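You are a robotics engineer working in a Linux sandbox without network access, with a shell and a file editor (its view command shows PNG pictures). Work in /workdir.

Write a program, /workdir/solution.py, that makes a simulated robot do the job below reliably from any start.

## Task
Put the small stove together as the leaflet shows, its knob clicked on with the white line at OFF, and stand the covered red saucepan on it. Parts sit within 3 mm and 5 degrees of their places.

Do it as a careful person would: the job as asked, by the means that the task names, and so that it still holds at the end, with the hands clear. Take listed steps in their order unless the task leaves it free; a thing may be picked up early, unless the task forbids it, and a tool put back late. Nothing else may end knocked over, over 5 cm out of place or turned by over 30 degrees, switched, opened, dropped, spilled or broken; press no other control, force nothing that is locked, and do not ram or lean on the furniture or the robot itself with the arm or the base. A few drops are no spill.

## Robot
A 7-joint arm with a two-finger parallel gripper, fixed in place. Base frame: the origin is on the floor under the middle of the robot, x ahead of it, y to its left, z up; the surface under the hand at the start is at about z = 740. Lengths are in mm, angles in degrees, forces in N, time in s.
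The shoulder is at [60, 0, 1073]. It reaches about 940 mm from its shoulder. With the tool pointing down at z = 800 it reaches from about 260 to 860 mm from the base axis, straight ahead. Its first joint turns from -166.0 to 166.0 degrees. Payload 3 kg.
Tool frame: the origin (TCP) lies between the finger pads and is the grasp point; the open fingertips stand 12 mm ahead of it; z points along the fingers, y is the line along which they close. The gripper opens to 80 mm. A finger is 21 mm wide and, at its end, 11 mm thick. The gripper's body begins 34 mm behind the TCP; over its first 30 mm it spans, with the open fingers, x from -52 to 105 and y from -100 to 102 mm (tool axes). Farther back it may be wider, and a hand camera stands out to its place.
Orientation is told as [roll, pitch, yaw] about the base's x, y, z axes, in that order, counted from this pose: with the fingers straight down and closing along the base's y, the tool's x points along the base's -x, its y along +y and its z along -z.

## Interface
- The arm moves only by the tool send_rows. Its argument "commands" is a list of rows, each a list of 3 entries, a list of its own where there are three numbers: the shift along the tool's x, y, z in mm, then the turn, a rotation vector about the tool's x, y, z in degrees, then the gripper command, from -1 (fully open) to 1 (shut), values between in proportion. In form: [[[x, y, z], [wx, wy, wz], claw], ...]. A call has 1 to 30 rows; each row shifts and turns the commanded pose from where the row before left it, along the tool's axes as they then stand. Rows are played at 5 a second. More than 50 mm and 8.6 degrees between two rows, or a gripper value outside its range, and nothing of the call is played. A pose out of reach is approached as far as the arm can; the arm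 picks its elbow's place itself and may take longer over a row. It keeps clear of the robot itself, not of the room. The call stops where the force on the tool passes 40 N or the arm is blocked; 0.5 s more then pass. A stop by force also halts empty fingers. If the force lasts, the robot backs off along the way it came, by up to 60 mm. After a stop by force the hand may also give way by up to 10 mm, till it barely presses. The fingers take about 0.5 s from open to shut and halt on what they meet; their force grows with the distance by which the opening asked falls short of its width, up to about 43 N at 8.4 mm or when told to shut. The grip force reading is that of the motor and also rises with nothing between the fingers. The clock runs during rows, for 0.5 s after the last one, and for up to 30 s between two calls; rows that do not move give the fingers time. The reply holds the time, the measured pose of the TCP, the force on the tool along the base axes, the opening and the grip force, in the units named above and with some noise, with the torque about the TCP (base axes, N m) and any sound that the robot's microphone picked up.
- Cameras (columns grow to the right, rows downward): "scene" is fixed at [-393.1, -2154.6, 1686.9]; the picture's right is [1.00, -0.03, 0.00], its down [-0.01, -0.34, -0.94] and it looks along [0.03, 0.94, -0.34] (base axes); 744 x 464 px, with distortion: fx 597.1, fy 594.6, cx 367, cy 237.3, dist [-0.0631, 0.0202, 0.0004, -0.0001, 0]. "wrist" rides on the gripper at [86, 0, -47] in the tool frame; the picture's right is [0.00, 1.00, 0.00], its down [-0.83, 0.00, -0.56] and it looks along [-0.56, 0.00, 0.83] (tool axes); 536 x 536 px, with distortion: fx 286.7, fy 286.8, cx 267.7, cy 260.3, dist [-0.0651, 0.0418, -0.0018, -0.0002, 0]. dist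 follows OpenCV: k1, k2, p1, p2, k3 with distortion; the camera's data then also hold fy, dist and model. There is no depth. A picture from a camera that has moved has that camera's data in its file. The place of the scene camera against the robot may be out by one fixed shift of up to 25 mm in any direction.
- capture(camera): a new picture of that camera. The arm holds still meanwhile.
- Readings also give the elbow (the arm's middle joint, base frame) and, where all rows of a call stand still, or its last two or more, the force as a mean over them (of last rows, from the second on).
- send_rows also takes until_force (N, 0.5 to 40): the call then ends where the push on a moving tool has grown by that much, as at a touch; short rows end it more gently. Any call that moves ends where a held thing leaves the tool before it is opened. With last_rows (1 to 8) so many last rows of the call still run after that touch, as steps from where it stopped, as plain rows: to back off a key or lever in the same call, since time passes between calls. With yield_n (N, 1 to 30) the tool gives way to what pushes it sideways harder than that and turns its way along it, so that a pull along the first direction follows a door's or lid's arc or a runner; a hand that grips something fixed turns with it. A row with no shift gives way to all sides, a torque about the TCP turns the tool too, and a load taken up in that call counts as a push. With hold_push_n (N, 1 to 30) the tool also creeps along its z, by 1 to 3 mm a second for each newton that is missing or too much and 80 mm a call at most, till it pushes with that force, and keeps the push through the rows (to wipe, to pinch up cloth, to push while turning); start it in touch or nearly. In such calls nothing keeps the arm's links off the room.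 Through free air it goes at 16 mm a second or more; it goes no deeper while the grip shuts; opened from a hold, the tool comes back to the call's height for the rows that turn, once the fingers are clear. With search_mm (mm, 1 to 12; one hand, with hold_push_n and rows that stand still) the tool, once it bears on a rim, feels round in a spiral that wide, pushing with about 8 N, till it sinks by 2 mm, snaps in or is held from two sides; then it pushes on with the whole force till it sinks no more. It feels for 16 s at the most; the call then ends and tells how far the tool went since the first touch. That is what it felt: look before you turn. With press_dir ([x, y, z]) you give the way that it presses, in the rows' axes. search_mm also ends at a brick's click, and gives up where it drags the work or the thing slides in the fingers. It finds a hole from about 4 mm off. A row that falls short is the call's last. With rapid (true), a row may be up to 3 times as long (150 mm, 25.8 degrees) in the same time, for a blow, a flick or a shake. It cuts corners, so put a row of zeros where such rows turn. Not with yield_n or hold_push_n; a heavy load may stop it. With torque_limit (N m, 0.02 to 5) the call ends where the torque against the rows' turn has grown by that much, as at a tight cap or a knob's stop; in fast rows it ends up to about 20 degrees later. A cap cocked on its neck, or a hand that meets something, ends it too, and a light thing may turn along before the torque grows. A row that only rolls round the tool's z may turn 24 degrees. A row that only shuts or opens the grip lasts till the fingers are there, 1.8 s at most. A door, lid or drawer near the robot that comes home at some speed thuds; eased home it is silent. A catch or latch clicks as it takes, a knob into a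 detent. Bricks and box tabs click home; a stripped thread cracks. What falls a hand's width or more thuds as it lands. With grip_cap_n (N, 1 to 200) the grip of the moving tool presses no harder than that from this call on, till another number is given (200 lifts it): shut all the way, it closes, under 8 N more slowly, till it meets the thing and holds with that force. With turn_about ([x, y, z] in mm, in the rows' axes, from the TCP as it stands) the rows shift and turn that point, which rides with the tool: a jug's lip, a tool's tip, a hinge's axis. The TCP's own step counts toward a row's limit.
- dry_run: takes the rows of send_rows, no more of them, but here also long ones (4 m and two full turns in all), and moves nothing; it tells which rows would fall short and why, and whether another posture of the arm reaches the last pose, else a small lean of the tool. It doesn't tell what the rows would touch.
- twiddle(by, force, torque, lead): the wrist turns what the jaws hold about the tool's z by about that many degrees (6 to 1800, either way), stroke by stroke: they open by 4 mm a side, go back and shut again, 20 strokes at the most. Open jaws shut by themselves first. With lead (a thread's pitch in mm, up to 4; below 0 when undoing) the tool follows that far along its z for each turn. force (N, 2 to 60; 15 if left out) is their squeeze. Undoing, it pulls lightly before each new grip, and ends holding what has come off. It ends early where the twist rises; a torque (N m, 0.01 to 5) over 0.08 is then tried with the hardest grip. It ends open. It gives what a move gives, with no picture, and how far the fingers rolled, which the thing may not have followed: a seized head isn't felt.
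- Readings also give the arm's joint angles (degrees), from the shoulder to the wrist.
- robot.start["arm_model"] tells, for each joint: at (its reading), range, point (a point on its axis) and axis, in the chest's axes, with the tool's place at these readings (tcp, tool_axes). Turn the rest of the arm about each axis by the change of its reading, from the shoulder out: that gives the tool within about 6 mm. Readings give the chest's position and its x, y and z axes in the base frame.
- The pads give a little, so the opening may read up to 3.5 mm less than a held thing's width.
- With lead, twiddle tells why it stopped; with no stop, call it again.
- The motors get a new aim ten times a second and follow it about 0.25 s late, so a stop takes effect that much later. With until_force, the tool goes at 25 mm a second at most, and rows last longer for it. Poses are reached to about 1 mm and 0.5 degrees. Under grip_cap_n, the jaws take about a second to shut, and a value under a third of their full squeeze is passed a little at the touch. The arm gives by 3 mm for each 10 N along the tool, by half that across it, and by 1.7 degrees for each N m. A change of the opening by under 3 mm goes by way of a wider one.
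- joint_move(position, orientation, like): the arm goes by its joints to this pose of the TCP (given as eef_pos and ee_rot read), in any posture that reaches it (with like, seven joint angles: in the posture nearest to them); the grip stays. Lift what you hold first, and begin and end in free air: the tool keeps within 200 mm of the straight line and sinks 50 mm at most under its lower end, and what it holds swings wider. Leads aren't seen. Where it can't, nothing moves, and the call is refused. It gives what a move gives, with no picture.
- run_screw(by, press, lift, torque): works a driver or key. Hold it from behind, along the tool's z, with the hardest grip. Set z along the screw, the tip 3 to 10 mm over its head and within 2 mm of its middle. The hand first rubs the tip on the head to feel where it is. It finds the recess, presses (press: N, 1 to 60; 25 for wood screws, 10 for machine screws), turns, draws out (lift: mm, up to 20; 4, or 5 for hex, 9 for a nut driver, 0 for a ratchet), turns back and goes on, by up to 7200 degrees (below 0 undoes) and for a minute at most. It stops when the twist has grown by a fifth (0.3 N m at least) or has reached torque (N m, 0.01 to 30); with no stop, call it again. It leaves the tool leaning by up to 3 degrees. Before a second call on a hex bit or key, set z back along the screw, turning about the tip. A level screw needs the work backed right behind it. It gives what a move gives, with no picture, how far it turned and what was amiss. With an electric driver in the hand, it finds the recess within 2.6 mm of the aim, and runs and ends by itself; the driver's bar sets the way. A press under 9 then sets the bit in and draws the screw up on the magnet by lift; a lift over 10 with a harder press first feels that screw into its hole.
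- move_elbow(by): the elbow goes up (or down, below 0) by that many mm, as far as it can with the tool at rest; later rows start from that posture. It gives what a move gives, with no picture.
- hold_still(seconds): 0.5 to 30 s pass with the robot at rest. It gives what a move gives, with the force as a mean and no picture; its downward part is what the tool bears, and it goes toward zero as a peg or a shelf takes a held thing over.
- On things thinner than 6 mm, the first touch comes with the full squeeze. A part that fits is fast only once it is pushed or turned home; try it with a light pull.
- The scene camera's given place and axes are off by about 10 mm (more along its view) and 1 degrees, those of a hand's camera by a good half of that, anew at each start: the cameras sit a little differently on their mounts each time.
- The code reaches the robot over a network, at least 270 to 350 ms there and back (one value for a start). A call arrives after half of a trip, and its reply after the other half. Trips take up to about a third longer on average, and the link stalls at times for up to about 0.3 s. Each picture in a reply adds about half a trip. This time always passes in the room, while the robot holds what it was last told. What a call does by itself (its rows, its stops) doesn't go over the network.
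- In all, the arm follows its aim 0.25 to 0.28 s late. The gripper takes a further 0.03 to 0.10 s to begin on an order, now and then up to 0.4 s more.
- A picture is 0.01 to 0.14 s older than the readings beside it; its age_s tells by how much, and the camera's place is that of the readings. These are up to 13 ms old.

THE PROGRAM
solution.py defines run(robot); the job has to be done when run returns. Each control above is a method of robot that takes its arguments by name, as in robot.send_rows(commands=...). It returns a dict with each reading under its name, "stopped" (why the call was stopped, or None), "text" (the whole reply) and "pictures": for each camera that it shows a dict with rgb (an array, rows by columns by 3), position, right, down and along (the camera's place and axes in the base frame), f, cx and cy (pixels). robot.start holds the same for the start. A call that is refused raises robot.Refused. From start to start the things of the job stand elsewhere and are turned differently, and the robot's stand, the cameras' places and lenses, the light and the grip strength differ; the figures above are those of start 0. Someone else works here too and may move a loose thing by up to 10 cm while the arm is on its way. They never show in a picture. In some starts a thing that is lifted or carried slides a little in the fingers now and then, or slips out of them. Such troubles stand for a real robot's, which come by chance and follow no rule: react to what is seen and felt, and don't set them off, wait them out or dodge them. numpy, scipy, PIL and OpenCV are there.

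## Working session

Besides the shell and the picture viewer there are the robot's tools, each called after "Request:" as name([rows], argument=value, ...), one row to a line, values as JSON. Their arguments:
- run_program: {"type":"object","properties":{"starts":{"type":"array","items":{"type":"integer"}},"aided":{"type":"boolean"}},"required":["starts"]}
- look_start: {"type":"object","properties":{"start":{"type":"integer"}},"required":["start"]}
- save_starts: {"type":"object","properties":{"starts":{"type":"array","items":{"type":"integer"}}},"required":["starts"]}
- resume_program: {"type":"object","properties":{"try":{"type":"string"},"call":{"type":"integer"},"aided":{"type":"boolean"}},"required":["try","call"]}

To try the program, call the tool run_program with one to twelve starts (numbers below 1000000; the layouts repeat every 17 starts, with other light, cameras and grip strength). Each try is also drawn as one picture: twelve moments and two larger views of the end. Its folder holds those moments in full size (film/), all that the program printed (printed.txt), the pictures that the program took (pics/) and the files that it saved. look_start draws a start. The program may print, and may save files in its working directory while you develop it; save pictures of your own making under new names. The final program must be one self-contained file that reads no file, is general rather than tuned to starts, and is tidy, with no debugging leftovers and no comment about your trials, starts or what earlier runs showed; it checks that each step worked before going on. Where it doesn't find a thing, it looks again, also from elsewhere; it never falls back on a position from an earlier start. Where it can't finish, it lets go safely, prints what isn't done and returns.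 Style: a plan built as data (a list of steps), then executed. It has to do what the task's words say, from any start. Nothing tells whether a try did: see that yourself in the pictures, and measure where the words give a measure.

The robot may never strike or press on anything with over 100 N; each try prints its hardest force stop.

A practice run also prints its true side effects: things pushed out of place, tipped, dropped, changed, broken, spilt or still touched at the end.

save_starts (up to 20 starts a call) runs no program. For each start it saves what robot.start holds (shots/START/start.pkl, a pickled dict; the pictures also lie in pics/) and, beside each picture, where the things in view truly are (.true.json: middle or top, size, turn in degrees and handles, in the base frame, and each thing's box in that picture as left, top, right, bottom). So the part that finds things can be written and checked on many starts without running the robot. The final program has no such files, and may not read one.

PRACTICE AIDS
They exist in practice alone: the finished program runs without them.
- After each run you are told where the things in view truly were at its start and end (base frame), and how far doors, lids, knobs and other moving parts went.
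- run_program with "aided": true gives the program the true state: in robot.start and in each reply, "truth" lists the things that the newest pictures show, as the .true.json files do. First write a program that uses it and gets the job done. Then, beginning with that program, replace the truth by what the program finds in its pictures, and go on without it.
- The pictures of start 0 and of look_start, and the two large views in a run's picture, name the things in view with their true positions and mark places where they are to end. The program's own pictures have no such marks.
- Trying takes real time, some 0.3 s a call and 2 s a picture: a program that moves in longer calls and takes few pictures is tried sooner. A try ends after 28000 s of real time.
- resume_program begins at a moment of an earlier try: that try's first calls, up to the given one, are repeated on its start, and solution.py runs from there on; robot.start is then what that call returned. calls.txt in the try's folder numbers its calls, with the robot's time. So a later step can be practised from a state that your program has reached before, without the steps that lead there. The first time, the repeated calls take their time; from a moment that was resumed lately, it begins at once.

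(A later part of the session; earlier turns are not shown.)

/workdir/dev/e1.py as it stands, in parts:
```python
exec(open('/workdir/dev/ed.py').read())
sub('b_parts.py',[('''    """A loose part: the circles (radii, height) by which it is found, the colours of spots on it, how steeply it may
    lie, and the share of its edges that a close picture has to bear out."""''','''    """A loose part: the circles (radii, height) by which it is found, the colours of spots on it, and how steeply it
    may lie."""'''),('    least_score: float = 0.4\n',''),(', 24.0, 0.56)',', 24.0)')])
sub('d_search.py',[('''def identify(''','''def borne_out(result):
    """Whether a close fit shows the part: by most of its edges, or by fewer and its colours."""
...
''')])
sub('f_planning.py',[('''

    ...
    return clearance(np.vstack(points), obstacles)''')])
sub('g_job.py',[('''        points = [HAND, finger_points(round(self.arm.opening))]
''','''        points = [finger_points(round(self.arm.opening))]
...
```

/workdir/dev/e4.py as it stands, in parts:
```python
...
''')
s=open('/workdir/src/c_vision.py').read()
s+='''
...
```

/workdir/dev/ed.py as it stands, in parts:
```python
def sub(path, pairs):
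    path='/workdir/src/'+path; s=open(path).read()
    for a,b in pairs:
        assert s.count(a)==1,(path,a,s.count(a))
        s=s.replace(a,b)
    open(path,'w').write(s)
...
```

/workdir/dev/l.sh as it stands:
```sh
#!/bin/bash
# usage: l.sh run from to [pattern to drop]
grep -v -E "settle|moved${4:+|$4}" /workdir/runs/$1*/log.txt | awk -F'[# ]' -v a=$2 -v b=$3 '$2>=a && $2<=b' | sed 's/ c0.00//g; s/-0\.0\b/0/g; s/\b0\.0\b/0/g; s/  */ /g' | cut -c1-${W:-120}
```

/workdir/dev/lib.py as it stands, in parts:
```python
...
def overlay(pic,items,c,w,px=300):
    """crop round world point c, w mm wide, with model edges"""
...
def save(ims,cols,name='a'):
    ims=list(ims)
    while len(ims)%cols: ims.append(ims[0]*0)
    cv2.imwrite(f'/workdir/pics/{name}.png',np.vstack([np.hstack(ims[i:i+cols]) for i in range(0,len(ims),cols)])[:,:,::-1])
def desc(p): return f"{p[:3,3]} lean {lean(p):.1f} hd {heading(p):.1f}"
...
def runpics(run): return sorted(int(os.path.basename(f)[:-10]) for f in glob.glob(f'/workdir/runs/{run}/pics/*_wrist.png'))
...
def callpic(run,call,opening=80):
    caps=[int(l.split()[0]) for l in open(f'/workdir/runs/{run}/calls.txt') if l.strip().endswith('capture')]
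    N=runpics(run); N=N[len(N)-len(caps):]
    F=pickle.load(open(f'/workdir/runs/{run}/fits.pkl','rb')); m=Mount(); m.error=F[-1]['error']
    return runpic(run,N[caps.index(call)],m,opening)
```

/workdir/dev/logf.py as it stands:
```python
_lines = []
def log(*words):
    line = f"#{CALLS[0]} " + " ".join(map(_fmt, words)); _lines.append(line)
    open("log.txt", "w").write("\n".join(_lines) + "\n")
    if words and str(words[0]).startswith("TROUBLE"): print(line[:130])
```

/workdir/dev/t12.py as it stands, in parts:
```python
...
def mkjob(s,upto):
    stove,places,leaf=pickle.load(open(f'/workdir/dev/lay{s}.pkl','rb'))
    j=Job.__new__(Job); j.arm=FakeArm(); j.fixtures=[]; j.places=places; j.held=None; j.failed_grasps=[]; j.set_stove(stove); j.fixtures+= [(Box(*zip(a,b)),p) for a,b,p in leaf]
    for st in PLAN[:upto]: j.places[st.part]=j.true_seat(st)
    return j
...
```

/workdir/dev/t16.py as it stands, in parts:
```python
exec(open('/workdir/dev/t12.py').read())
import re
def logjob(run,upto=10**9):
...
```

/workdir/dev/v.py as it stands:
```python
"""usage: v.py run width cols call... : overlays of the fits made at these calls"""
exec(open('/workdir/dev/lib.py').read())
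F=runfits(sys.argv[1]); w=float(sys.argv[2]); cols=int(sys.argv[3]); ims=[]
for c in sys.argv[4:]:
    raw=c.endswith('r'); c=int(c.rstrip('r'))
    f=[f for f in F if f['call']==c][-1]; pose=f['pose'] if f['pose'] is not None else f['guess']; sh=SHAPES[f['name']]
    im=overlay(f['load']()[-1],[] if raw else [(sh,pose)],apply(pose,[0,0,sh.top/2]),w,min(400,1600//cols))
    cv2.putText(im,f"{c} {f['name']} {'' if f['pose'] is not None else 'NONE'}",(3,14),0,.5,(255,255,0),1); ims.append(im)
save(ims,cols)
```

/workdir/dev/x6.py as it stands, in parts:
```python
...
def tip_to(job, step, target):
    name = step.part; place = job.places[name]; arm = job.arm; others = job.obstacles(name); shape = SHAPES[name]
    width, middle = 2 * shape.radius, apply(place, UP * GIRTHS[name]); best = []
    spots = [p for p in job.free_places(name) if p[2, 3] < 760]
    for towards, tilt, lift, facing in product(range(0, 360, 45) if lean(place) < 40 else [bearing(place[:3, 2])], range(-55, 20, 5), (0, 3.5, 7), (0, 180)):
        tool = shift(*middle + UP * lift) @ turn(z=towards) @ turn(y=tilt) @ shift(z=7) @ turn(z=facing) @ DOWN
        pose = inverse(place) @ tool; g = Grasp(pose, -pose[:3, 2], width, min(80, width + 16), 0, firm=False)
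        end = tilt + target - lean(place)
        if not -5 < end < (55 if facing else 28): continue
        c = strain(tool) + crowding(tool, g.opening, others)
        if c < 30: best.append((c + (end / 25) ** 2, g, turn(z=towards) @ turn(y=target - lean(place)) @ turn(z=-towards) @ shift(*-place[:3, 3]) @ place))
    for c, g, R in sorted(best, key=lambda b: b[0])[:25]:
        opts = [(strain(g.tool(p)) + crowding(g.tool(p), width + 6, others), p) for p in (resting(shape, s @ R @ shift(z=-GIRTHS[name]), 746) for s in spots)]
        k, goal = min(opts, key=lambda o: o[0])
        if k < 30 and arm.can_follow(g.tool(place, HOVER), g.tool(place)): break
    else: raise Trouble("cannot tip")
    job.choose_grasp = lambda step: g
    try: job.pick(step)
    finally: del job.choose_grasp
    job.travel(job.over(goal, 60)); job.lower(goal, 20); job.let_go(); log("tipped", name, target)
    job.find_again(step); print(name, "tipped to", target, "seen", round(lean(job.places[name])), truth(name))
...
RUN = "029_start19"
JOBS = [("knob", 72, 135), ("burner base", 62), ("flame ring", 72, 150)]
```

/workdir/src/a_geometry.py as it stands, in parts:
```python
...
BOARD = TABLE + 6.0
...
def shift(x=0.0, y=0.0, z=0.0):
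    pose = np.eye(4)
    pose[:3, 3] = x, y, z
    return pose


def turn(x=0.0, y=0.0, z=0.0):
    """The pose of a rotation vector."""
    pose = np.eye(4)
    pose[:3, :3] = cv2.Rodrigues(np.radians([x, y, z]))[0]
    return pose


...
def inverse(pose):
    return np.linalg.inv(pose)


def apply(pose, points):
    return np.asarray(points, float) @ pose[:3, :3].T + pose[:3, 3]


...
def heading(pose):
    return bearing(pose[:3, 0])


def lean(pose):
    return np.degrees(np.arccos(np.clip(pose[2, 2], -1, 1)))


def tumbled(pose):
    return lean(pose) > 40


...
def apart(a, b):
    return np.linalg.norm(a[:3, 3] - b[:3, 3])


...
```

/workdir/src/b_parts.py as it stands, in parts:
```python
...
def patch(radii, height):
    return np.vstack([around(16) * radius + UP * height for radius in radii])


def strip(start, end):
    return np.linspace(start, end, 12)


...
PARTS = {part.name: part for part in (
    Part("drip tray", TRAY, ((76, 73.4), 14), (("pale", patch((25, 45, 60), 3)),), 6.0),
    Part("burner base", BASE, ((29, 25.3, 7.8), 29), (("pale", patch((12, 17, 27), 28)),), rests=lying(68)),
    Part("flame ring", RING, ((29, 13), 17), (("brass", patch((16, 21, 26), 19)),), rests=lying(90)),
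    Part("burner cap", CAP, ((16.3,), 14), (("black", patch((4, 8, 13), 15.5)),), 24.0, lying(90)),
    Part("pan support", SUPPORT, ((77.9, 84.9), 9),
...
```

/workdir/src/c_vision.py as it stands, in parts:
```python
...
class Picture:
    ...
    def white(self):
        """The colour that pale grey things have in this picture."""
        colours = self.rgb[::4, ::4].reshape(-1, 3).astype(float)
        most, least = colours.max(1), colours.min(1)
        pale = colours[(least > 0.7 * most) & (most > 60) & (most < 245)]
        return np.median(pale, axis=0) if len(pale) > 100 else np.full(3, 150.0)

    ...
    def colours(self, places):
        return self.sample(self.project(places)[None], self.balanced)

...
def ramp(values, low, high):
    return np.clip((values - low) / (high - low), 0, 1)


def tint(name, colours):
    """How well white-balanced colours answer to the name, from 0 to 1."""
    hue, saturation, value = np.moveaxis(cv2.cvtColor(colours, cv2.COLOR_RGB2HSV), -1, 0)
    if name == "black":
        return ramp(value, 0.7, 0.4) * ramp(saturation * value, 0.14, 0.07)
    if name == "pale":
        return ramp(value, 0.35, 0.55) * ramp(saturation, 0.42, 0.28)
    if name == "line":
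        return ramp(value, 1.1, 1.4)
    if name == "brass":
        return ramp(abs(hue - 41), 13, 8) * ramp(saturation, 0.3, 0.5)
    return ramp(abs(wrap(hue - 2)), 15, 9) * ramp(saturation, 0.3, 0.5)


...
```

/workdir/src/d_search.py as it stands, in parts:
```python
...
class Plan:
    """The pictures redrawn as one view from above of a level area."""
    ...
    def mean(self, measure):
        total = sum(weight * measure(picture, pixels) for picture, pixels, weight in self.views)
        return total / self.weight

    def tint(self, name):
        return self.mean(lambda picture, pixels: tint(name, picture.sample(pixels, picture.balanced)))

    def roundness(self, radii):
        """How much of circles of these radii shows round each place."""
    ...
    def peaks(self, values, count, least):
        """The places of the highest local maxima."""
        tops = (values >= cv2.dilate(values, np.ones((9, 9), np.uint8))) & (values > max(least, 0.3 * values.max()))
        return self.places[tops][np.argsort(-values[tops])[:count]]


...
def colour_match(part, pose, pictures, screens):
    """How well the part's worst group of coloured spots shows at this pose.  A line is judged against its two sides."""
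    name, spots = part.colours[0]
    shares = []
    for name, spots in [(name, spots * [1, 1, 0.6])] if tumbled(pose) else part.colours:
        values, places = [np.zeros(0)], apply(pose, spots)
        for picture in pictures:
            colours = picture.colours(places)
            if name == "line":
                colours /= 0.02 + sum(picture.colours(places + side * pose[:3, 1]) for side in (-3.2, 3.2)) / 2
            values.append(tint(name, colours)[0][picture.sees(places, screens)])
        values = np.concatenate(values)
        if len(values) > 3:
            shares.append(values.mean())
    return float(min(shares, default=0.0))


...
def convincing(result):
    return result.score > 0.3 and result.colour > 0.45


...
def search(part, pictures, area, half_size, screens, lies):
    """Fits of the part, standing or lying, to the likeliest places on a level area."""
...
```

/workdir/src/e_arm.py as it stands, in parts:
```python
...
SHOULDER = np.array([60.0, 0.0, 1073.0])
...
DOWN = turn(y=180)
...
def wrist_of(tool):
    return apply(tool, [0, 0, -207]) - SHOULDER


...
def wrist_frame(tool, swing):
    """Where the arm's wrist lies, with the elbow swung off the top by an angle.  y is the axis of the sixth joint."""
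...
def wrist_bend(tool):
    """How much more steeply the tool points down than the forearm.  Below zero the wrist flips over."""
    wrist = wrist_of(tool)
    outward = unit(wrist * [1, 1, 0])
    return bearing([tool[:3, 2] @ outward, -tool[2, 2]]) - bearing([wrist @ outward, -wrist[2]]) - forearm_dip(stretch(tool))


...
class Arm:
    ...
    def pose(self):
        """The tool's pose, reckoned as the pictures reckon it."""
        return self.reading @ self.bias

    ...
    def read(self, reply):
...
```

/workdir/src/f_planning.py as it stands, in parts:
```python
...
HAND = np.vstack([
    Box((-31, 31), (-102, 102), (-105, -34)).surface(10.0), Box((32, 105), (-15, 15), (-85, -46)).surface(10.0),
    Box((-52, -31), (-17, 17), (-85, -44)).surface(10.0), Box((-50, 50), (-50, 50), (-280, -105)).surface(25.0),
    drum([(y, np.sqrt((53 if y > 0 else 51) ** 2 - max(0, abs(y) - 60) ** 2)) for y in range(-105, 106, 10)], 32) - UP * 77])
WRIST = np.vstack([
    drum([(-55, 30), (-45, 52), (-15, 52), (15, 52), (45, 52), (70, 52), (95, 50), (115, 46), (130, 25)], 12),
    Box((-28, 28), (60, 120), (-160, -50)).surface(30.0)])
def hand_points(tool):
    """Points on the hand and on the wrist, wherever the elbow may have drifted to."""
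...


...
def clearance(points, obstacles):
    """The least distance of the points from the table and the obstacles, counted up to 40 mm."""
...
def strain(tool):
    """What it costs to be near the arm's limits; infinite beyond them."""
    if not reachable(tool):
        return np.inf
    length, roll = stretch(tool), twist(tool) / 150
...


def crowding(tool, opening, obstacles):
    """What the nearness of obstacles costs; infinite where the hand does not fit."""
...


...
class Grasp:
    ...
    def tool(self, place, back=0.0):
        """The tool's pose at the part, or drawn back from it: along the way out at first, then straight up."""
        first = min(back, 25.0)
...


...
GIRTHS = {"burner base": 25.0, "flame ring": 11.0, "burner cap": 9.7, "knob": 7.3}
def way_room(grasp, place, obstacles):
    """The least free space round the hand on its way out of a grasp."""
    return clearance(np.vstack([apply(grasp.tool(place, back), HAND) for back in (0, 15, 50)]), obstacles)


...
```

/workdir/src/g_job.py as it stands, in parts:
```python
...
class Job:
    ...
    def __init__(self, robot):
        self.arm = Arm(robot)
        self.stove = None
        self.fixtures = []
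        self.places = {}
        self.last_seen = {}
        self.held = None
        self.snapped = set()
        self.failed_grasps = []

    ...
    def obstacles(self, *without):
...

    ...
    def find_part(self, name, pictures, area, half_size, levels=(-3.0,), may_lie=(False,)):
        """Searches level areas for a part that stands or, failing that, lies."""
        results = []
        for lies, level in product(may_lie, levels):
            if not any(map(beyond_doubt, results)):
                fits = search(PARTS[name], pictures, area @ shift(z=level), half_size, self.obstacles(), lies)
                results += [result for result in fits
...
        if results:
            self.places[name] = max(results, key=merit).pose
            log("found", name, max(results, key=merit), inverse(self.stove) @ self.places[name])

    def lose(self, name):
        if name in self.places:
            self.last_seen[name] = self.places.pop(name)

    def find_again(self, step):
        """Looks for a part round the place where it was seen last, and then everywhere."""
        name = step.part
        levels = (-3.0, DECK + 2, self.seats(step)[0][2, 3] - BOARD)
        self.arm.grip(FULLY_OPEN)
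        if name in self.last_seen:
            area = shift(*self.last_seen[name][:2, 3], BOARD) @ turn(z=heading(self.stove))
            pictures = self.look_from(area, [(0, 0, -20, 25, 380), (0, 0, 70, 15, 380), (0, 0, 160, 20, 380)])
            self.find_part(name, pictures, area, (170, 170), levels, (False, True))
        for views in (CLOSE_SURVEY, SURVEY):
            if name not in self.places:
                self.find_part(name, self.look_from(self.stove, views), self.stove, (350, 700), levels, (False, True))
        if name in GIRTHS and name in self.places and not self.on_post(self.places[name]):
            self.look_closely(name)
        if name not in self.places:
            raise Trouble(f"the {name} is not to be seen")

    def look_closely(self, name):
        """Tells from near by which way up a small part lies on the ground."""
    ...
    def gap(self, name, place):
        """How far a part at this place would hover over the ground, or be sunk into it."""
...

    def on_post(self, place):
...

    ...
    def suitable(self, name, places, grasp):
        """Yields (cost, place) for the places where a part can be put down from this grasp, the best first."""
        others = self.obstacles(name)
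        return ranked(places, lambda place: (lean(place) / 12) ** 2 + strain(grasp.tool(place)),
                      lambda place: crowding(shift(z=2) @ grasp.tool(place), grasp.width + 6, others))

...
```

```bash
cd /workdir; grep -E "^#(9[3-9]|10[0-6]) " runs/032_start19/arm.txt | cut -c1-360; python3 dev/v.py 032_start19 90 4 96 102 118 129
```

```text
#94 1r [171.9, 523.9, 893.2] [0.5, 30.0, 144.8] F[-0.7, 0.2, 0.2] w79.7 q[87.2, 21.0, -2.1, 117.5, -28.3, 61.4, -41.4] 
#95 6r [157.8, 539.2, 889.4] [0.3, 40.0, 135.2] F[0.6, 0.7, -0.9] w79.7 q[91.1, 29.8, -2.6, 104.8, -27.1, 77.0, -32.8] 
#97 29r [189.5, 512.5, 890.9] [-1.8, 41.8, -33.4] F[-0.2, 0.5, 0.8] w79.7 q[80.3, 15.6, -14.2, 130.6, 65.5, 51.2, 48.5] 
#99 8r [183.6, 505.0, 890.7] [-2.6, 42.2, -60.7] F[0.2, -0.4, 0.5] w79.7 q[82.7, 10.4, -10.3, 138.9, 89.6, 32.9, 52.5] 
#101 10r [182.6, 506.0, 818.4] [0.0, 38.9, -60.0] F[-2.1, -0.5, 12.0] w79.7 q[85.1, 21.6, -10.6, 134.5, 101.5, 30.3, 41.3] 
#103 1r [182.4, 505.8, 818.3] [0.0, 38.7, -59.7] F[-2.9, 0.3, 11.7] w47.3 q[85.1, 21.6, -10.6, 134.5, 101.1, 30.3, 41.5] 
#104 7r [182.3, 505.3, 818.8] [0.5, 38.8, -59.7] F[0.0, -0.8, 3.2] w47.3 q[85.0, 21.5, -10.3, 134.7, 102.1, 29.9, 40.6] stopped in row 2: the force on the tool changed by as much as was asked; the commanded pose now lies on the row's line, as far along as the tool got
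#105 1r [182.4, 505.1, 818.8] [0.4, 38.8, -59.8] F[-0.4, -0.3, -0.1] w57.7 q[84.9, 21.5, -10.3, 134.7, 101.9, 29.8, 40.8] 
#106 6r [182.4, 505.5, 843.4] [0.8, 40.0, -59.0] F[0.0, 0.9, -0.7] w57.7 q[84.5, 17.6, -10.2, 136.4, 99.1, 30.1, 42.9] 
```

View /workdir/pics/a.png

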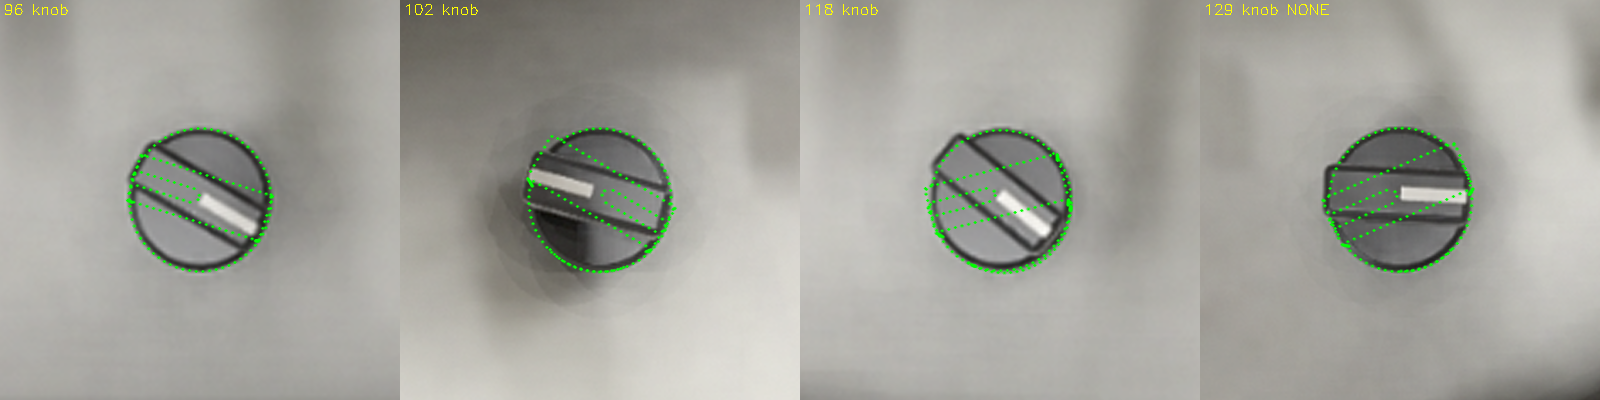

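```bash
cd /workdir; cat > dev/t53.py <<'E'
import sys; sys.argv=['x','y']
exec(open('/workdir/dev/t16.py').read())
j=logjob('029_start19',70)
t=shift(182.6,506,818.4); t[:3,:3]=Rotation.from_euler('xyz',[0,38.9,-60],degrees=True).as_matrix()@DOWN[:3,:3]
names=['body','inlet','board','leaf']+list(j.places)
print(wrist_bend(t), apply(inverse(j.stove),t[:3,3]), apply(inverse(j.stove),wrist_of(t)+SHOULDER))
for n,o in zip(names,j.obstacles()):
    print(n,round(clearance(apply(t,HAND),[o]),1),[round(clearance(apply(wrist_frame(t,s),WRIST),[o]),1) for s in (-20,0,20)])
E
python3 dev/t53.py
```

```text
-9.140592202570588 [-25.24 159.97  72.4 ] [-58.66  34.36 233.5 ]
body -1.0 [np.float64(40.0), np.float64(40.0), np.float64(40.0)]
inlet 40.0 [np.float64(40.0), np.float64(40.0), np.float64(40.0)]
board 40.0 [np.float64(40.0), np.float64(40.0), np.float64(40.0)]
leaf 40.0 [np.float64(40.0), np.float64(40.0), np.float64(40.0)]
burner tube 40.0 [np.float64(40.0), np.float64(40.0), np.float64(40.0)]
spindle 40.0 [np.float64(40.0), np.float64(40.0), np.float64(40.0)]
saucepan 40.0 [np.float64(40.0), np.float64(40.0), np.float64(40.0)]
lid 40.0 [np.float64(40.0), np.float64(40.0), np.float64(40.0)]
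pan support 40.0 [np.float64(40.0), np.float64(40.0), np.float64(40.0)]
drip tray 40.0 [np.float64(40.0), np.float64(40.0), np.float64(40.0)]
burner base 40.0 [np.float64(40.0), np.float64(40.0), np.float64(40.0)]
flame ring 40.0 [np.float64(40.0), np.float64(40.0), np.float64(40.0)]
knob 40.0 [np.float64(40.0), np.float64(40.0), np.float64(40.0)]
burner cap 40.0 [np.float64(40.0), np.float64(40.0), np.float64(40.0)]
```

```bash
cd /workdir; python3 - <<'E'
exec(open('dev/ed.py').read())
sub('f_planning.py',[("np.vstack([apply(grasp.tool(place, back), HAND) for back in (0, 15, 50)])","np.vstack([hand_points(grasp.tool(place, back)) for back in (0, 12, 25, 50)])")])
sub('d_search.py',[
("How well the part's worst group of coloured spots shows at this pose.  A line is judged against its two sides.","How well the part's groups of coloured spots show, the worst above all.  A line is judged against its two sides."),
("    return float(min(shares, default=0.0))","    return float(min(shares) + np.mean(shares)) / 2 if shares else 0.0")])
s=open('dev/x6.py').read()
s=s.replace("(55 if facing else 28)","(28 if facing else 55)").replace("if c < 30: best","if c < 30 and way_room(g, place, others) > 3: best")
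s=s.replace('JOBS = [("knob", 72, 135), ("burner base", 62), ("flame ring", 72, 150)]','JOBS = [("knob", 76, 135), ("flame ring", 84, 150), ("knob", 76), ("burner cap", 80), ("burner base", 62, 135)]')
open('dev/x6.py','w').write(s)
E
dev/mk.sh dev/logf.py dev/x6.py
```

```text
ok
```

Request:
resume_program(try="029_start19", call=65, aided=true)

```text
start 19: the program ran to its end; ended at 1913 s after 718 calls; force stops 0; side effects: none; picture: runs/033_start19/film.png
truly, at the start (base frame, mm): small steel stove middle [303.0, 385.0, 794.0], turned -45.0 degrees; drip tray middle [6.0, 517.0, 753.0], turned 30.0 degrees; burner base middle [690.0, 178.0, 759.0], turned 28.0 degrees; brass flame ring middle [667.0, 281.0, 755.0], turned 62.0 degrees; small pan support middle [140.0, 752.0, 777.0], turned -54.0 degrees; red saucepan middle [432.0, 136.0, 787.0], turned -45.0 degrees; red saucepan lid middle [513.0, 296.0, 764.0], turned 135.0 degrees
truly, at the end (base frame, mm): small steel stove middle [303.0, 385.0, 794.0], turned -45.0 degrees; drip tray middle [6.0, 517.0, 753.0], turned 30.0 degrees; burner base middle [219.0, 561.0, 771.0], turned 29.0 degrees; brass flame ring middle [215.0, 339.0, 831.0], turned -101.0 degrees; burner cap middle [151.0, 502.0, 754.0], turned -121.0 degrees; small pan support middle [135.0, 760.0, 777.0], turned -59.0 degrees; red saucepan middle [432.0, 136.0, 787.0], turned -45.0 degrees; red saucepan lid middle [513.0, 296.0, 764.0], turned 135.0 degrees; stove knob middle [167.0, 384.0, 835.0], turned -135.0 degrees; white work board middle [293.0, 389.0, 743.0], turned -45.0 degrees
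knob tipped to 76 seen 87 [166.0, 535.0, 762.0] tilt 87
knob tipped to 135 seen 0 [106.0, 626.0, 760.0] tilt 0
knob seen [105. 626. 746.] 0 truth [106.0, 626.0, 760.0] tilt 0
flame ring tipped to 84 seen 90 [167.0, 520.0, 774.0] tilt 90
#267 TROUBLE cannot tip
#270 TROUBLE cannot tip
#271 TROUBLE cannot tip
flame ring seen [174. 513. 774.] 90 truth [167.0, 520.0, 774.0] tilt 90
flame ring seen [214. 339. 821.] 0 truth [215.0, 339.0, 831.0] tilt 0
knob tipped to 76 seen 91 [166.0, 537.0, 762.0] tilt 90
knob seen [169. 523. 762.] 91 truth [166.0, 537.0, 762.0] tilt 90
#420 TROUBLE the arm was stopped: stopped in row 2: the arm was blocked (arm near the robot's body); the commanded pose is now the
knob seen [167. 385. 826.] 20 truth [167.0, 384.0, 835.0] tilt 0
#449 TROUBLE cannot tip
#450 TROUBLE cannot tip
#451 TROUBLE cannot tip
burner cap seen [150. 502. 746.] 0 truth [151.0, 502.0, 754.0] tilt 0
burner base tipped to 62 seen 68 [620.0, 212.0, 771.0] tilt 68
burner base tipped to 135 seen 180 [144.0, 583.0, 761.0] tilt 180
burner base seen [143. 583. 776.] 180 truth [144.0, 583.0, 761.0] tilt 180
burner base seen [286. 279. 846.] 72 truth [219.0, 561.0, 771.0] tilt 69
#647 TROUBLE the burner base is not where it was
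burner base seen [286. 279. 846.] 72 truth [219.0, 561.0, 771.0] tilt 69
#692 TROUBLE the burner base is not where it was
burner base seen [294. 273. 847.] 72 truth [219.0, 561.0, 771.0] tilt 69
#737 TROUBLE the burner base is not where it was
burner base seen [287. 279. 846.] 72 truth [219.0, 561.0, 771.0] tilt 69
#782 TROUBLE the burner base is not where it was
cpu 1204
```

```bash
cd /workdir; W=140 dev/l.sh 033_start19 396 448 'settle|dry|measure'; grep -E "^#(41[3-9]|42[0-4]) " runs/033_start19/arm.txt | cut -c1-250; echo;  W=140 dev/l.sh 033_start19 560 650 'settle|dry' 
```

```text
#396 closely knob 4 [s0.67 c1.00 n551] 91 0.1 upright [s0.24 c0.39 n541] 2.9
#398 grasp knob 13.99 (166.1 534.1 767.7|-31.7 24.7 100.5) 31.6 False
#406 at grasp None (0.3 0.1 -0.3|0.1 0.2 0)
#408 gripped 31.0 [-1.4 0.7 0.4] (-0.1 -0.1 1.0|0 0.1 0)
#411 held knob [s0.65 c1.00 n149] (-0.1 -0.7 -0.3|0.2 -0.2 -0.5)
#413 aside knob (167.0 384.6 825.8|-12.7 16.1 -44.6) 20 35
#416 held knob [s0.66 c0.33 n147] (0 -0.7 -0.3|0.3 -0.2 -0.6)
#418 down stopped in row 23: [-0.4 -0.2 0.6] (-0.8 0.1 0.3|0 0.3 0.2)
#425 grasp burner cap 2.32 (287.2 609.2 767.3|-33.9 15.8 126.4) 32.4 True
#432 at grasp None (-0.4 0.2 -0.4|-0.1 -0.2 0)
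#434 gripped 30.8 [0.2 0.8 0.1] (0.2 -0.1 0.1|0 0 0)
#437 held burner cap [s0.94 c0.94 n63] (-0.3 -0.4 0.3|0 0 0)
#438 aside burner cap (150.9 502.7 746.0|0 0 14.9) 0 30
#441 held burner cap [s0.94 c0.97 n64] (-0.3 -0.3 0.4|0 0.1 0)
#442 down stopped in row 25: [0 -0.5 0.4] (-0.2 0.1 0.1|-0.1 -0.1 0.1)
#414 19r [164.6, 383.5, 897.2] [-0.3, -34.7, 16.0] F[0.4, -0.5, 0.6] w31.0 q[8.1, -30.3, 80.5, 164.3, -17.4, 11.4, 90.8] 
#415 7r [164.1, 383.1, 863.3] [-0.2, -34.7, 16.0] F[0.3, -0.9, -0.2] w31.0 q[-5.0, -31.1, 93.0, 163.2, -24.4, 5.9, 99.3] 
#417 1r [165.6, 383.6, 864.5] [0.4, -34.7, 15.7] F[-0.2, 0.2, 0.5] w31.0 q[-5.0, -31.1, 92.7, 163.3, -24.4, 5.2, 99.3] 
#418 27r [165.0, 384.1, 838.5] [0.4, -34.7, 15.7] F[-0.4, -0.2, 0.6] w31.0 q[-13.8, -34.4, 102.6, 162.3, -23.7, 0.8, 101.7] stopped in row 23: the force on the tool changed by as much as was asked; the commanded pose now lies on the row's line, as fa
#419 1r [165.0, 384.1, 838.5] [0.4, -34.7, 15.7] F[0.0, 0.0, -0.7] w41.7 q[-13.8, -34.4, 102.6, 162.3, -23.7, 0.8, 101.7] 
#420 6r [165.0, 384.2, 838.5] [0.4, -34.7, 15.7] F[-0.2, 0.0, 0.1] w41.7 q[-13.8, -34.4, 102.6, 162.3, -23.7, 0.8, 101.7] stops so far: 1 | stopped in row 2: the arm was blocked (arm near the robot's body); the commanded pose is now the measured one
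#421 1r [165.0, 384.1, 838.5] [0.4, -34.7, 15.7] F[-0.8, -0.7, -0.3] w51.9 q[-13.8, -34.4, 102.6, 162.3, -23.7, 0.8, 101.7] stops so far: 1
#422 6r [165.3, 383.3, 862.8] [0.4, -34.7, 15.7] F[1.0, 0.1, -0.4] w51.9 q[-5.5, -31.4, 93.4, 163.4, -23.7, 4.9, 99.0] stops so far: 1
#423 6r [165.2, 383.4, 907.2] [0.3, -34.7, 15.8] F[-0.6, -0.6, -0.4] w51.9 q[12.8, -28.2, 73.6, 164.1, -24.8, 13.3, 95.0] stops so far: 1
#424 1r [165.3, 383.4, 907.2] [0.4, -34.7, 15.7] F[0.0, 0.1, -0.3] w80.1 q[12.7, -28.3, 73.6, 164.1, -24.8, 13.3, 95.0] stops so far: 1

#565 found burner base [s0.67 c0.77 n499] (1.6 242.3 30.4|-166.1 68.6 0.1)
#578 closely burner base 4 [s0.60 c0.59 n1266] 180 0.4 upright [s0.31 c0.60 n1068] 10.2
#580 grasp burner base 25.14 (140.7 581.7 764.1|6.5 -24.4 29.5) 58.0 False
#582 measure burner base 1 [s0.62 c0.71 n328] (0.2 -0.2 0.3|-0.3 0.2 0) 179.8
#584 measure burner base 2 [s0.58 c0.84 n744] (-0.2 0.2 -0.5|0 0 0) 179.9
#587 at grasp None (0 -0.7 0.3|0.1 0.1 0)
#588 measure burner base 3 [s0.57 c0.89 n1045] (-0.1 0.1 -0.1|0.1 0 0) 180.0
#589 gripped 57.0 [-0.8 0.2 0.1] (0 0.2 -0.2|0 -0.1 0)
#592 held burner base [s0.59 c0.62 n245] (0.4 0.7 -0.1|0 0 0)
#593 aside burner base (214.7 566.2 777.5|34.8 88.5 11.3) 95 60
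#596 held burner base [s0.52 c0.80 n245] (0.3 0.8 -0.1|-0.1 -0.1 0)
#598 down stopped in row 26: [0.2 -0.2 0.6] (0.3 -0.1 0.8|-0.2 0 0.1)
#643 found burner base [s0.53 c1.00 n253] (-112.2 -74.3 100.4|58.7 -53.5 -81.2)
#645 grasp burner base 12.05 (269.6 261.9 861.3|0 0 45.0) 58.0 False
#647 measure burner base last only [s0.14 c1.00 n277] (1.8 -4.7 1.3|-2.0 -0.2 0)
#647 TROUBLE the burner base is not where it was
```

```bash
cd /workdir; cat > dev/t54.py <<'E'
import sys; A=sys.argv[1:]; sys.argv=['x','y']
exec(open('/workdir/dev/t16.py').read())
run='033_start19'; j=logjob('029_start19',70); name='burner base'; part=PARTS[name]
for n in ('knob','burner cap','flame ring','burner base'): del j.places[n]
caps=[int(l.split()[0])+0 for l in open(f'/workdir/runs/{run}/calls.txt') if l.strip().endswith('capture')]
print([c for c in caps if 590<c<620], len(caps), len(runpics(run)))
N=runpics(run); k=len(N)-len(caps)
P=[callpic(run,c) for c in caps if 602<c<613]
area=shift(215,566,BOARD-3)@turn(z=heading(j.stove)); screens=j.obstacles()
radii,height=part.rims; nm,spots=part.colours[0]
plan=Plan(P,area@shift(z=height),(170,170),1.5,[s for s in screens if isinstance(s[0],Box)])
r=plan.roundness(radii); print(plan.peaks(r,8,.01).round(), r.max())
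ims=[overlay(p,[],np.array([219,561,771.]),250,380) for p in P]+[cv2.resize(np.repeat((r*800).clip(0,255).astype(np.uint8)[...,None],3,2),(380,380))]
save(ims,4)
E
python3 dev/t54.py
```

```text
[592, 596, 607, 610, 613, 616, 619] 206 187Traceback (most recent call last):
  File "/workdir/dev/t54.py", line 8, in <module>
    P=[callpic(run,c) for c in caps if 602<c<613]
       ~~~~~~~^^^^^^^
  File "<string>", line 58, in callpic
IndexError: list index out of range
```

View /workdir/pics/a.png

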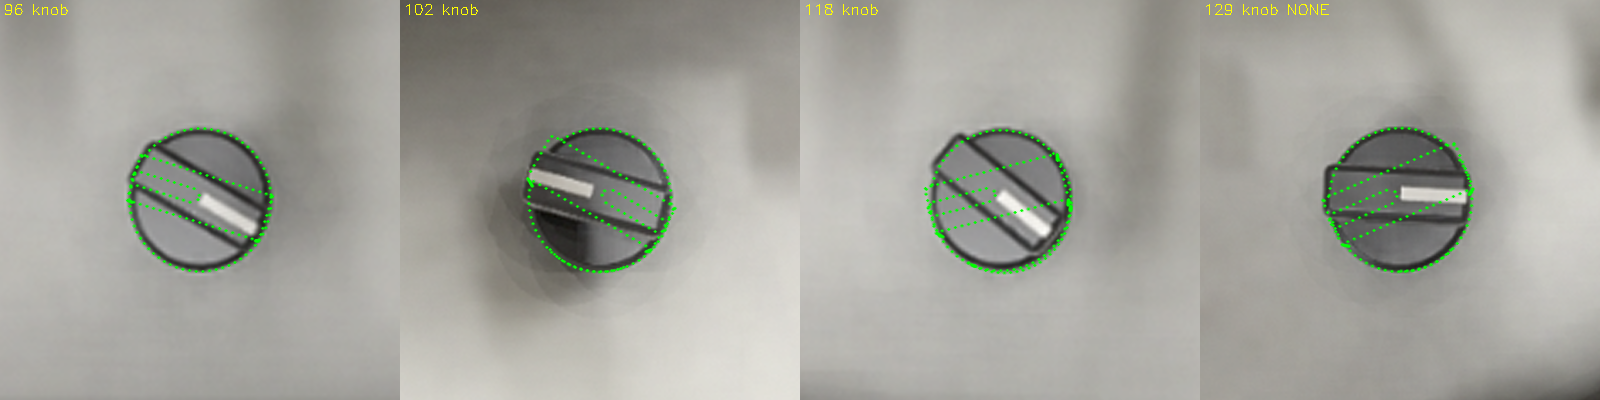

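```bash
cd /workdir; sed -i 's/    N=runpics(run); N=N\[len(N)-len(caps):\]/    N=runpics(run)/; s/return runpic(run,N\[caps.index(call)\],m,opening)/return runpic(run,N[caps.index(call)-len(caps)],m,opening)/' dev/lib.py; sed -i 's/602<c<613/602<c<614/' dev/t54.py; python3 dev/t54.py
```

```text
[592, 596, 607, 610, 613, 616, 619] 206 187
[[222. 560. 772.]
 [150. 511. 772.]
 [180. 726. 772.]
 [173. 716. 772.]
 [166. 712. 772.]
 [159. 499. 772.]
 [303. 537. 772.]
 [149. 703. 772.]] 0.23740181
```

View /workdir/pics/a.png

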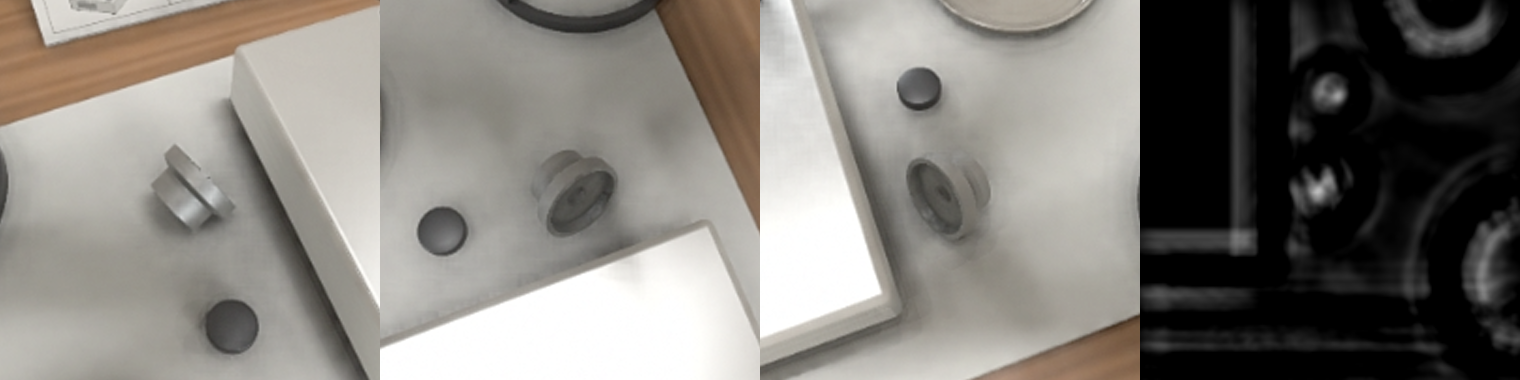

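```bash
cd /workdir; cat >> dev/t54.py <<'E'
print([p.white().round() for p in P])
for lies in (False,True):
    t=time.time(); R=search(part,P,area,(170,170),screens,lies)
    for r in sorted(R,key=merit)[-3:]: print(lies,round(r.score,2),round(r.colour,2),r.points,desc(r.pose),round(j.gap(name,r.pose),1))
    print(time.time()-t)
likely=(plan.roundness(radii)+.02).clip(0); tn=plan.tint('pale'); i=np.unravel_index(likely.argmax(),likely.shape); print(tn[i[0]-15:i[0]+16:5,i[1]-15:i[1]+16:5])
E
python3 dev/t54.py
```

```text
[592, 596, 607, 610, 613, 616, 619] 206 187
[[222. 560. 772.]
 [150. 511. 772.]
 [180. 726. 772.]
 [173. 716. 772.]
 [166. 712. 772.]
 [159. 499. 772.]
 [303. 537. 772.]
 [149. 703. 772.]] 0.23740181
[array([168., 166., 158.]), array([142., 140., 134.]), array([165., 163., 157.])]
False 0.14 0.98 422 [ 47.02 547.68 740.91] lean 0.0 hd -0.0 5.1
False 0.15 0.93 443 [171.83 712.81 745.41] lean 0.0 hd -0.0 0.6
False 0.16 1.0 413 [ 32.07 558.35 742.1 ] lean 0.0 hd -0.0 3.9
8.976329326629639
True 0.22 1.0 392 [ 30.01 551.3  767.63] lean 83.7 hd 159.3 5.0
True 0.25 1.0 398 [ 28.4  548.72 766.5 ] lean 73.1 hd 176.4 1.4
True 0.26 1.0 396 [ 28.09 548.97 766.45] lean 72.8 hd 177.1 1.3
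19.415727615356445
[[1.   0.4  0.57 0.9  1.   0.97 0.78]
 [0.66 0.28 0.29 0.69 1.   1.   0.75]
 [0.39 0.27 0.31 0.   1.   1.   0.78]
 [0.44 0.25 0.26 0.27 0.9  1.   0.83]
 [0.88 0.46 0.25 0.26 0.27 0.96 0.73]
 [0.98 0.24 0.24 0.29 0.35 0.72 1.  ]
 [1.   0.74 0.22 0.23 0.52 0.83 1.  ]]
```

```bash
cd /workdir; python3 - <<'E'
exec(open('dev/ed.py').read())
sub('c_vision.py',[('''    if name == "line":
''','''    if name == "grey":
        return ramp(value, 0.2, 0.36) * ramp(saturation, 0.42, 0.28)
    if name == "line":
''')])
sub('b_parts.py',[('(("pale", patch((12, 17, 27), 28)),)','(("grey", patch((12, 17, 27), 28)),)')])
sub('f_planning.py',[('''    return max(0.0, (length - 680) / 20, 2 * (length - 706)) + roll ** 4 + 0.1 * roll + max(0.0, -5 - wrist_bend(tool))''',
'''    reach = max(0.0, (length - 680) / 20, 2 * (length - 706), (300 - np.hypot(*wrist_of(tool)[:2])) / 8)
    return reach + roll ** 4 + 0.1 * roll + max(0.0, -5 - wrist_bend(tool))''')])
sub('g_job.py',[
('''                results += [result for result in fits
                            if convincing(result) and (self.on_post(result.pose) or self.gap(name, result.pose) < 16)]
''','''                results += [result for result in fits if convincing(result) and self.plausible(name, result.pose)]
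'''),
('''    def lose(self, name):
        if name in self.places:
            self.last_seen[name] = self.places.pop(name)
''','''    def plausible(self, name, place):
        """Whether the part can lie at this place, and has not been looked for there in vain time and again."""
        if sum(other == name and apart(place, empty) < 15 for other, empty in self.missed) > 1:
            return False
        return not tumbled(place) if self.on_post(place) else self.gap(name, place) < 16

    def lose(self, name):
        if name in self.places:
            self.last_seen[name] = self.places.pop(name)
            self.missed.append((name, self.last_seen[name]))
'''),
('''        self.last_seen = {}
''','''        self.last_seen = {}
        self.missed = []
'''),
('''        if name in GIRTHS and name in self.places and not self.on_post(self.places[name]):
            self.look_closely(name)
        if name not in self.places:
''','''        if name not in self.places:
            self.missed.clear()
        elif name in GIRTHS and not self.on_post(self.places[name]):
            self.look_closely(name)
        if name not in self.places:
'''),
('''                      lambda place: crowding(shift(z=2) @ grasp.tool(place), grasp.width + 6, others))''',
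'''                      lambda place: crowding(shift(z=2) @ grasp.tool(place), grasp.width + 6, others),
                      lambda place: 0.0 if grasp.firm or way_room(grasp, place, others) > 3 else np.inf)'''),
])
s=open('dev/x6.py').read()
s=s.replace("range(0, 360, 45) if lean(place) < 40","heading(place) + np.arange(90, 450, 180 if name == 'knob' else 45) if lean(place) < 40").replace("range(-55, 20, 5)","range(-55, 20, 2)")
import re
s=re.sub(r'JOBS = .*','JOBS = [("knob", 78, 128), ("burner base", 62, 135), ("flame ring", 84, 140)]',s)
open('dev/x6.py','w').write(s)
s=open('dev/t12.py').read().replace("j.failed_grasps=[]","j.failed_grasps=[]; j.missed=[]"); open('dev/t12.py','w').write(s)
s=open('dev/t16.py').read().replace("j.failed_grasps=[]","j.failed_grasps=[]; j.missed=[]"); open('dev/t16.py','w').write(s)
E
python3 dev/t54.py | tail -16 | head -8; dev/mk.sh dev/logf.py dev/x6.py
```

```text
[array([168., 166., 158.]), array([142., 140., 134.]), array([165., 163., 157.])]
False 0.15 0.96 443 [171.6  712.54 745.81] lean 0.0 hd -0.0 0.2
False 0.16 1.0 414 [ 32.18 558.33 741.93] lean 0.0 hd -0.0 4.1
False 0.21 0.93 465 [222.59 560.   745.56] lean 0.0 hd 0.0 0.4
8.556586503982544
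True 0.56 0.89 495 [205.8  567.74 765.71] lean 68.9 hd 67.6 0.2
True 0.56 0.88 496 [205.69 567.77 765.83] lean 69.1 hd 67.5 0.1
True 0.56 0.89 495 [205.8  567.86 765.58] lean 68.9 hd 58.9 0.3
ok
```

Request:
resume_program(try="029_start19", call=65, aided=true)

```text
start 19: the program ran to its end; ended at 1001 s after 366 calls; force stops 0; side effects: none; picture: runs/034_start19/film.png
truly, at the start (base frame, mm): small steel stove middle [303.0, 385.0, 794.0], turned -45.0 degrees; drip tray middle [6.0, 517.0, 753.0], turned 30.0 degrees; burner base middle [690.0, 178.0, 759.0], turned 28.0 degrees; brass flame ring middle [667.0, 281.0, 755.0], turned 62.0 degrees; small pan support middle [140.0, 752.0, 777.0], turned -54.0 degrees; red saucepan middle [432.0, 136.0, 787.0], turned -45.0 degrees; red saucepan lid middle [513.0, 296.0, 764.0], turned 135.0 degrees
truly, at the end (base frame, mm): small steel stove middle [303.0, 385.0, 794.0], turned -45.0 degrees; drip tray middle [6.0, 517.0, 753.0], turned 30.0 degrees; burner base middle [214.0, 339.0, 836.0], turned 72.0 degrees; brass flame ring middle [151.0, 588.0, 756.0], turned 76.0 degrees; burner cap middle [288.0, 609.0, 754.0], turned -136.0 degrees; small pan support middle [140.0, 766.0, 777.0], turned -58.0 degrees; red saucepan middle [432.0, 136.0, 787.0], turned -45.0 degrees; red saucepan lid middle [513.0, 296.0, 764.0], turned 135.0 degrees; white work board middle [293.0, 389.0, 743.0], turned -45.0 degrees; leaflet middle [518.0, 641.0, 873.0], turned -47.0 degrees; blue tea towel middle [205.0, 955.0, 758.0]; pale slat middle [-64.0, 815.0, 575.0], turned -45.0 degrees
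knob tipped to 78 seen 127 [162.0, 545.0, 759.0] tilt 127
knob tipped to 128 seen 127 [211.0, 613.0, 759.0] tilt 127
knob seen [219. 606. 768.] 127 truth [211.0, 613.0, 759.0] tilt 127
#210 TROUBLE there is no room to put the knob down
knob seen [220. 605. 768.] 127 truth [212.0, 612.0, 759.0] tilt 127
#243 TROUBLE there is no room to put the knob down
knob seen [220. 605. 768.] 127 truth [212.0, 612.0, 759.0] tilt 127
#275 TROUBLE the arm was stopped: stopped in row 6: the arm was blocked (forearm on the robot's body); the commanded pose is now t
knob seen [213. 339. 834.] 56 truth [247.0, 356.0, 834.0] tilt 127
#284 TROUBLE the knob is not where it was
knob seen [241. 346. 843.] 126 truth [247.0, 356.0, 834.0] tilt 127
#368 TROUBLE the hand met something on its way to the burner base
#381 TROUBLE the hand met something on its way to the burner base
#393 TROUBLE the hand met something on its way to the burner base
#396 TROUBLE cannot tip
#397 TROUBLE cannot tip
#398 TROUBLE cannot tip
burner base seen [213. 339. 821.] 0 truth [214.0, 339.0, 836.0] tilt 0
#425 TROUBLE cannot tip
#426 TROUBLE cannot tip
#427 TROUBLE cannot tip
#428 TROUBLE cannot tip
#429 TROUBLE cannot tip
#430 TROUBLE cannot tip
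flame ring seen [151. 588. 746.] 0 truth [151.0, 588.0, 756.0] tilt 0
cpu 353
```

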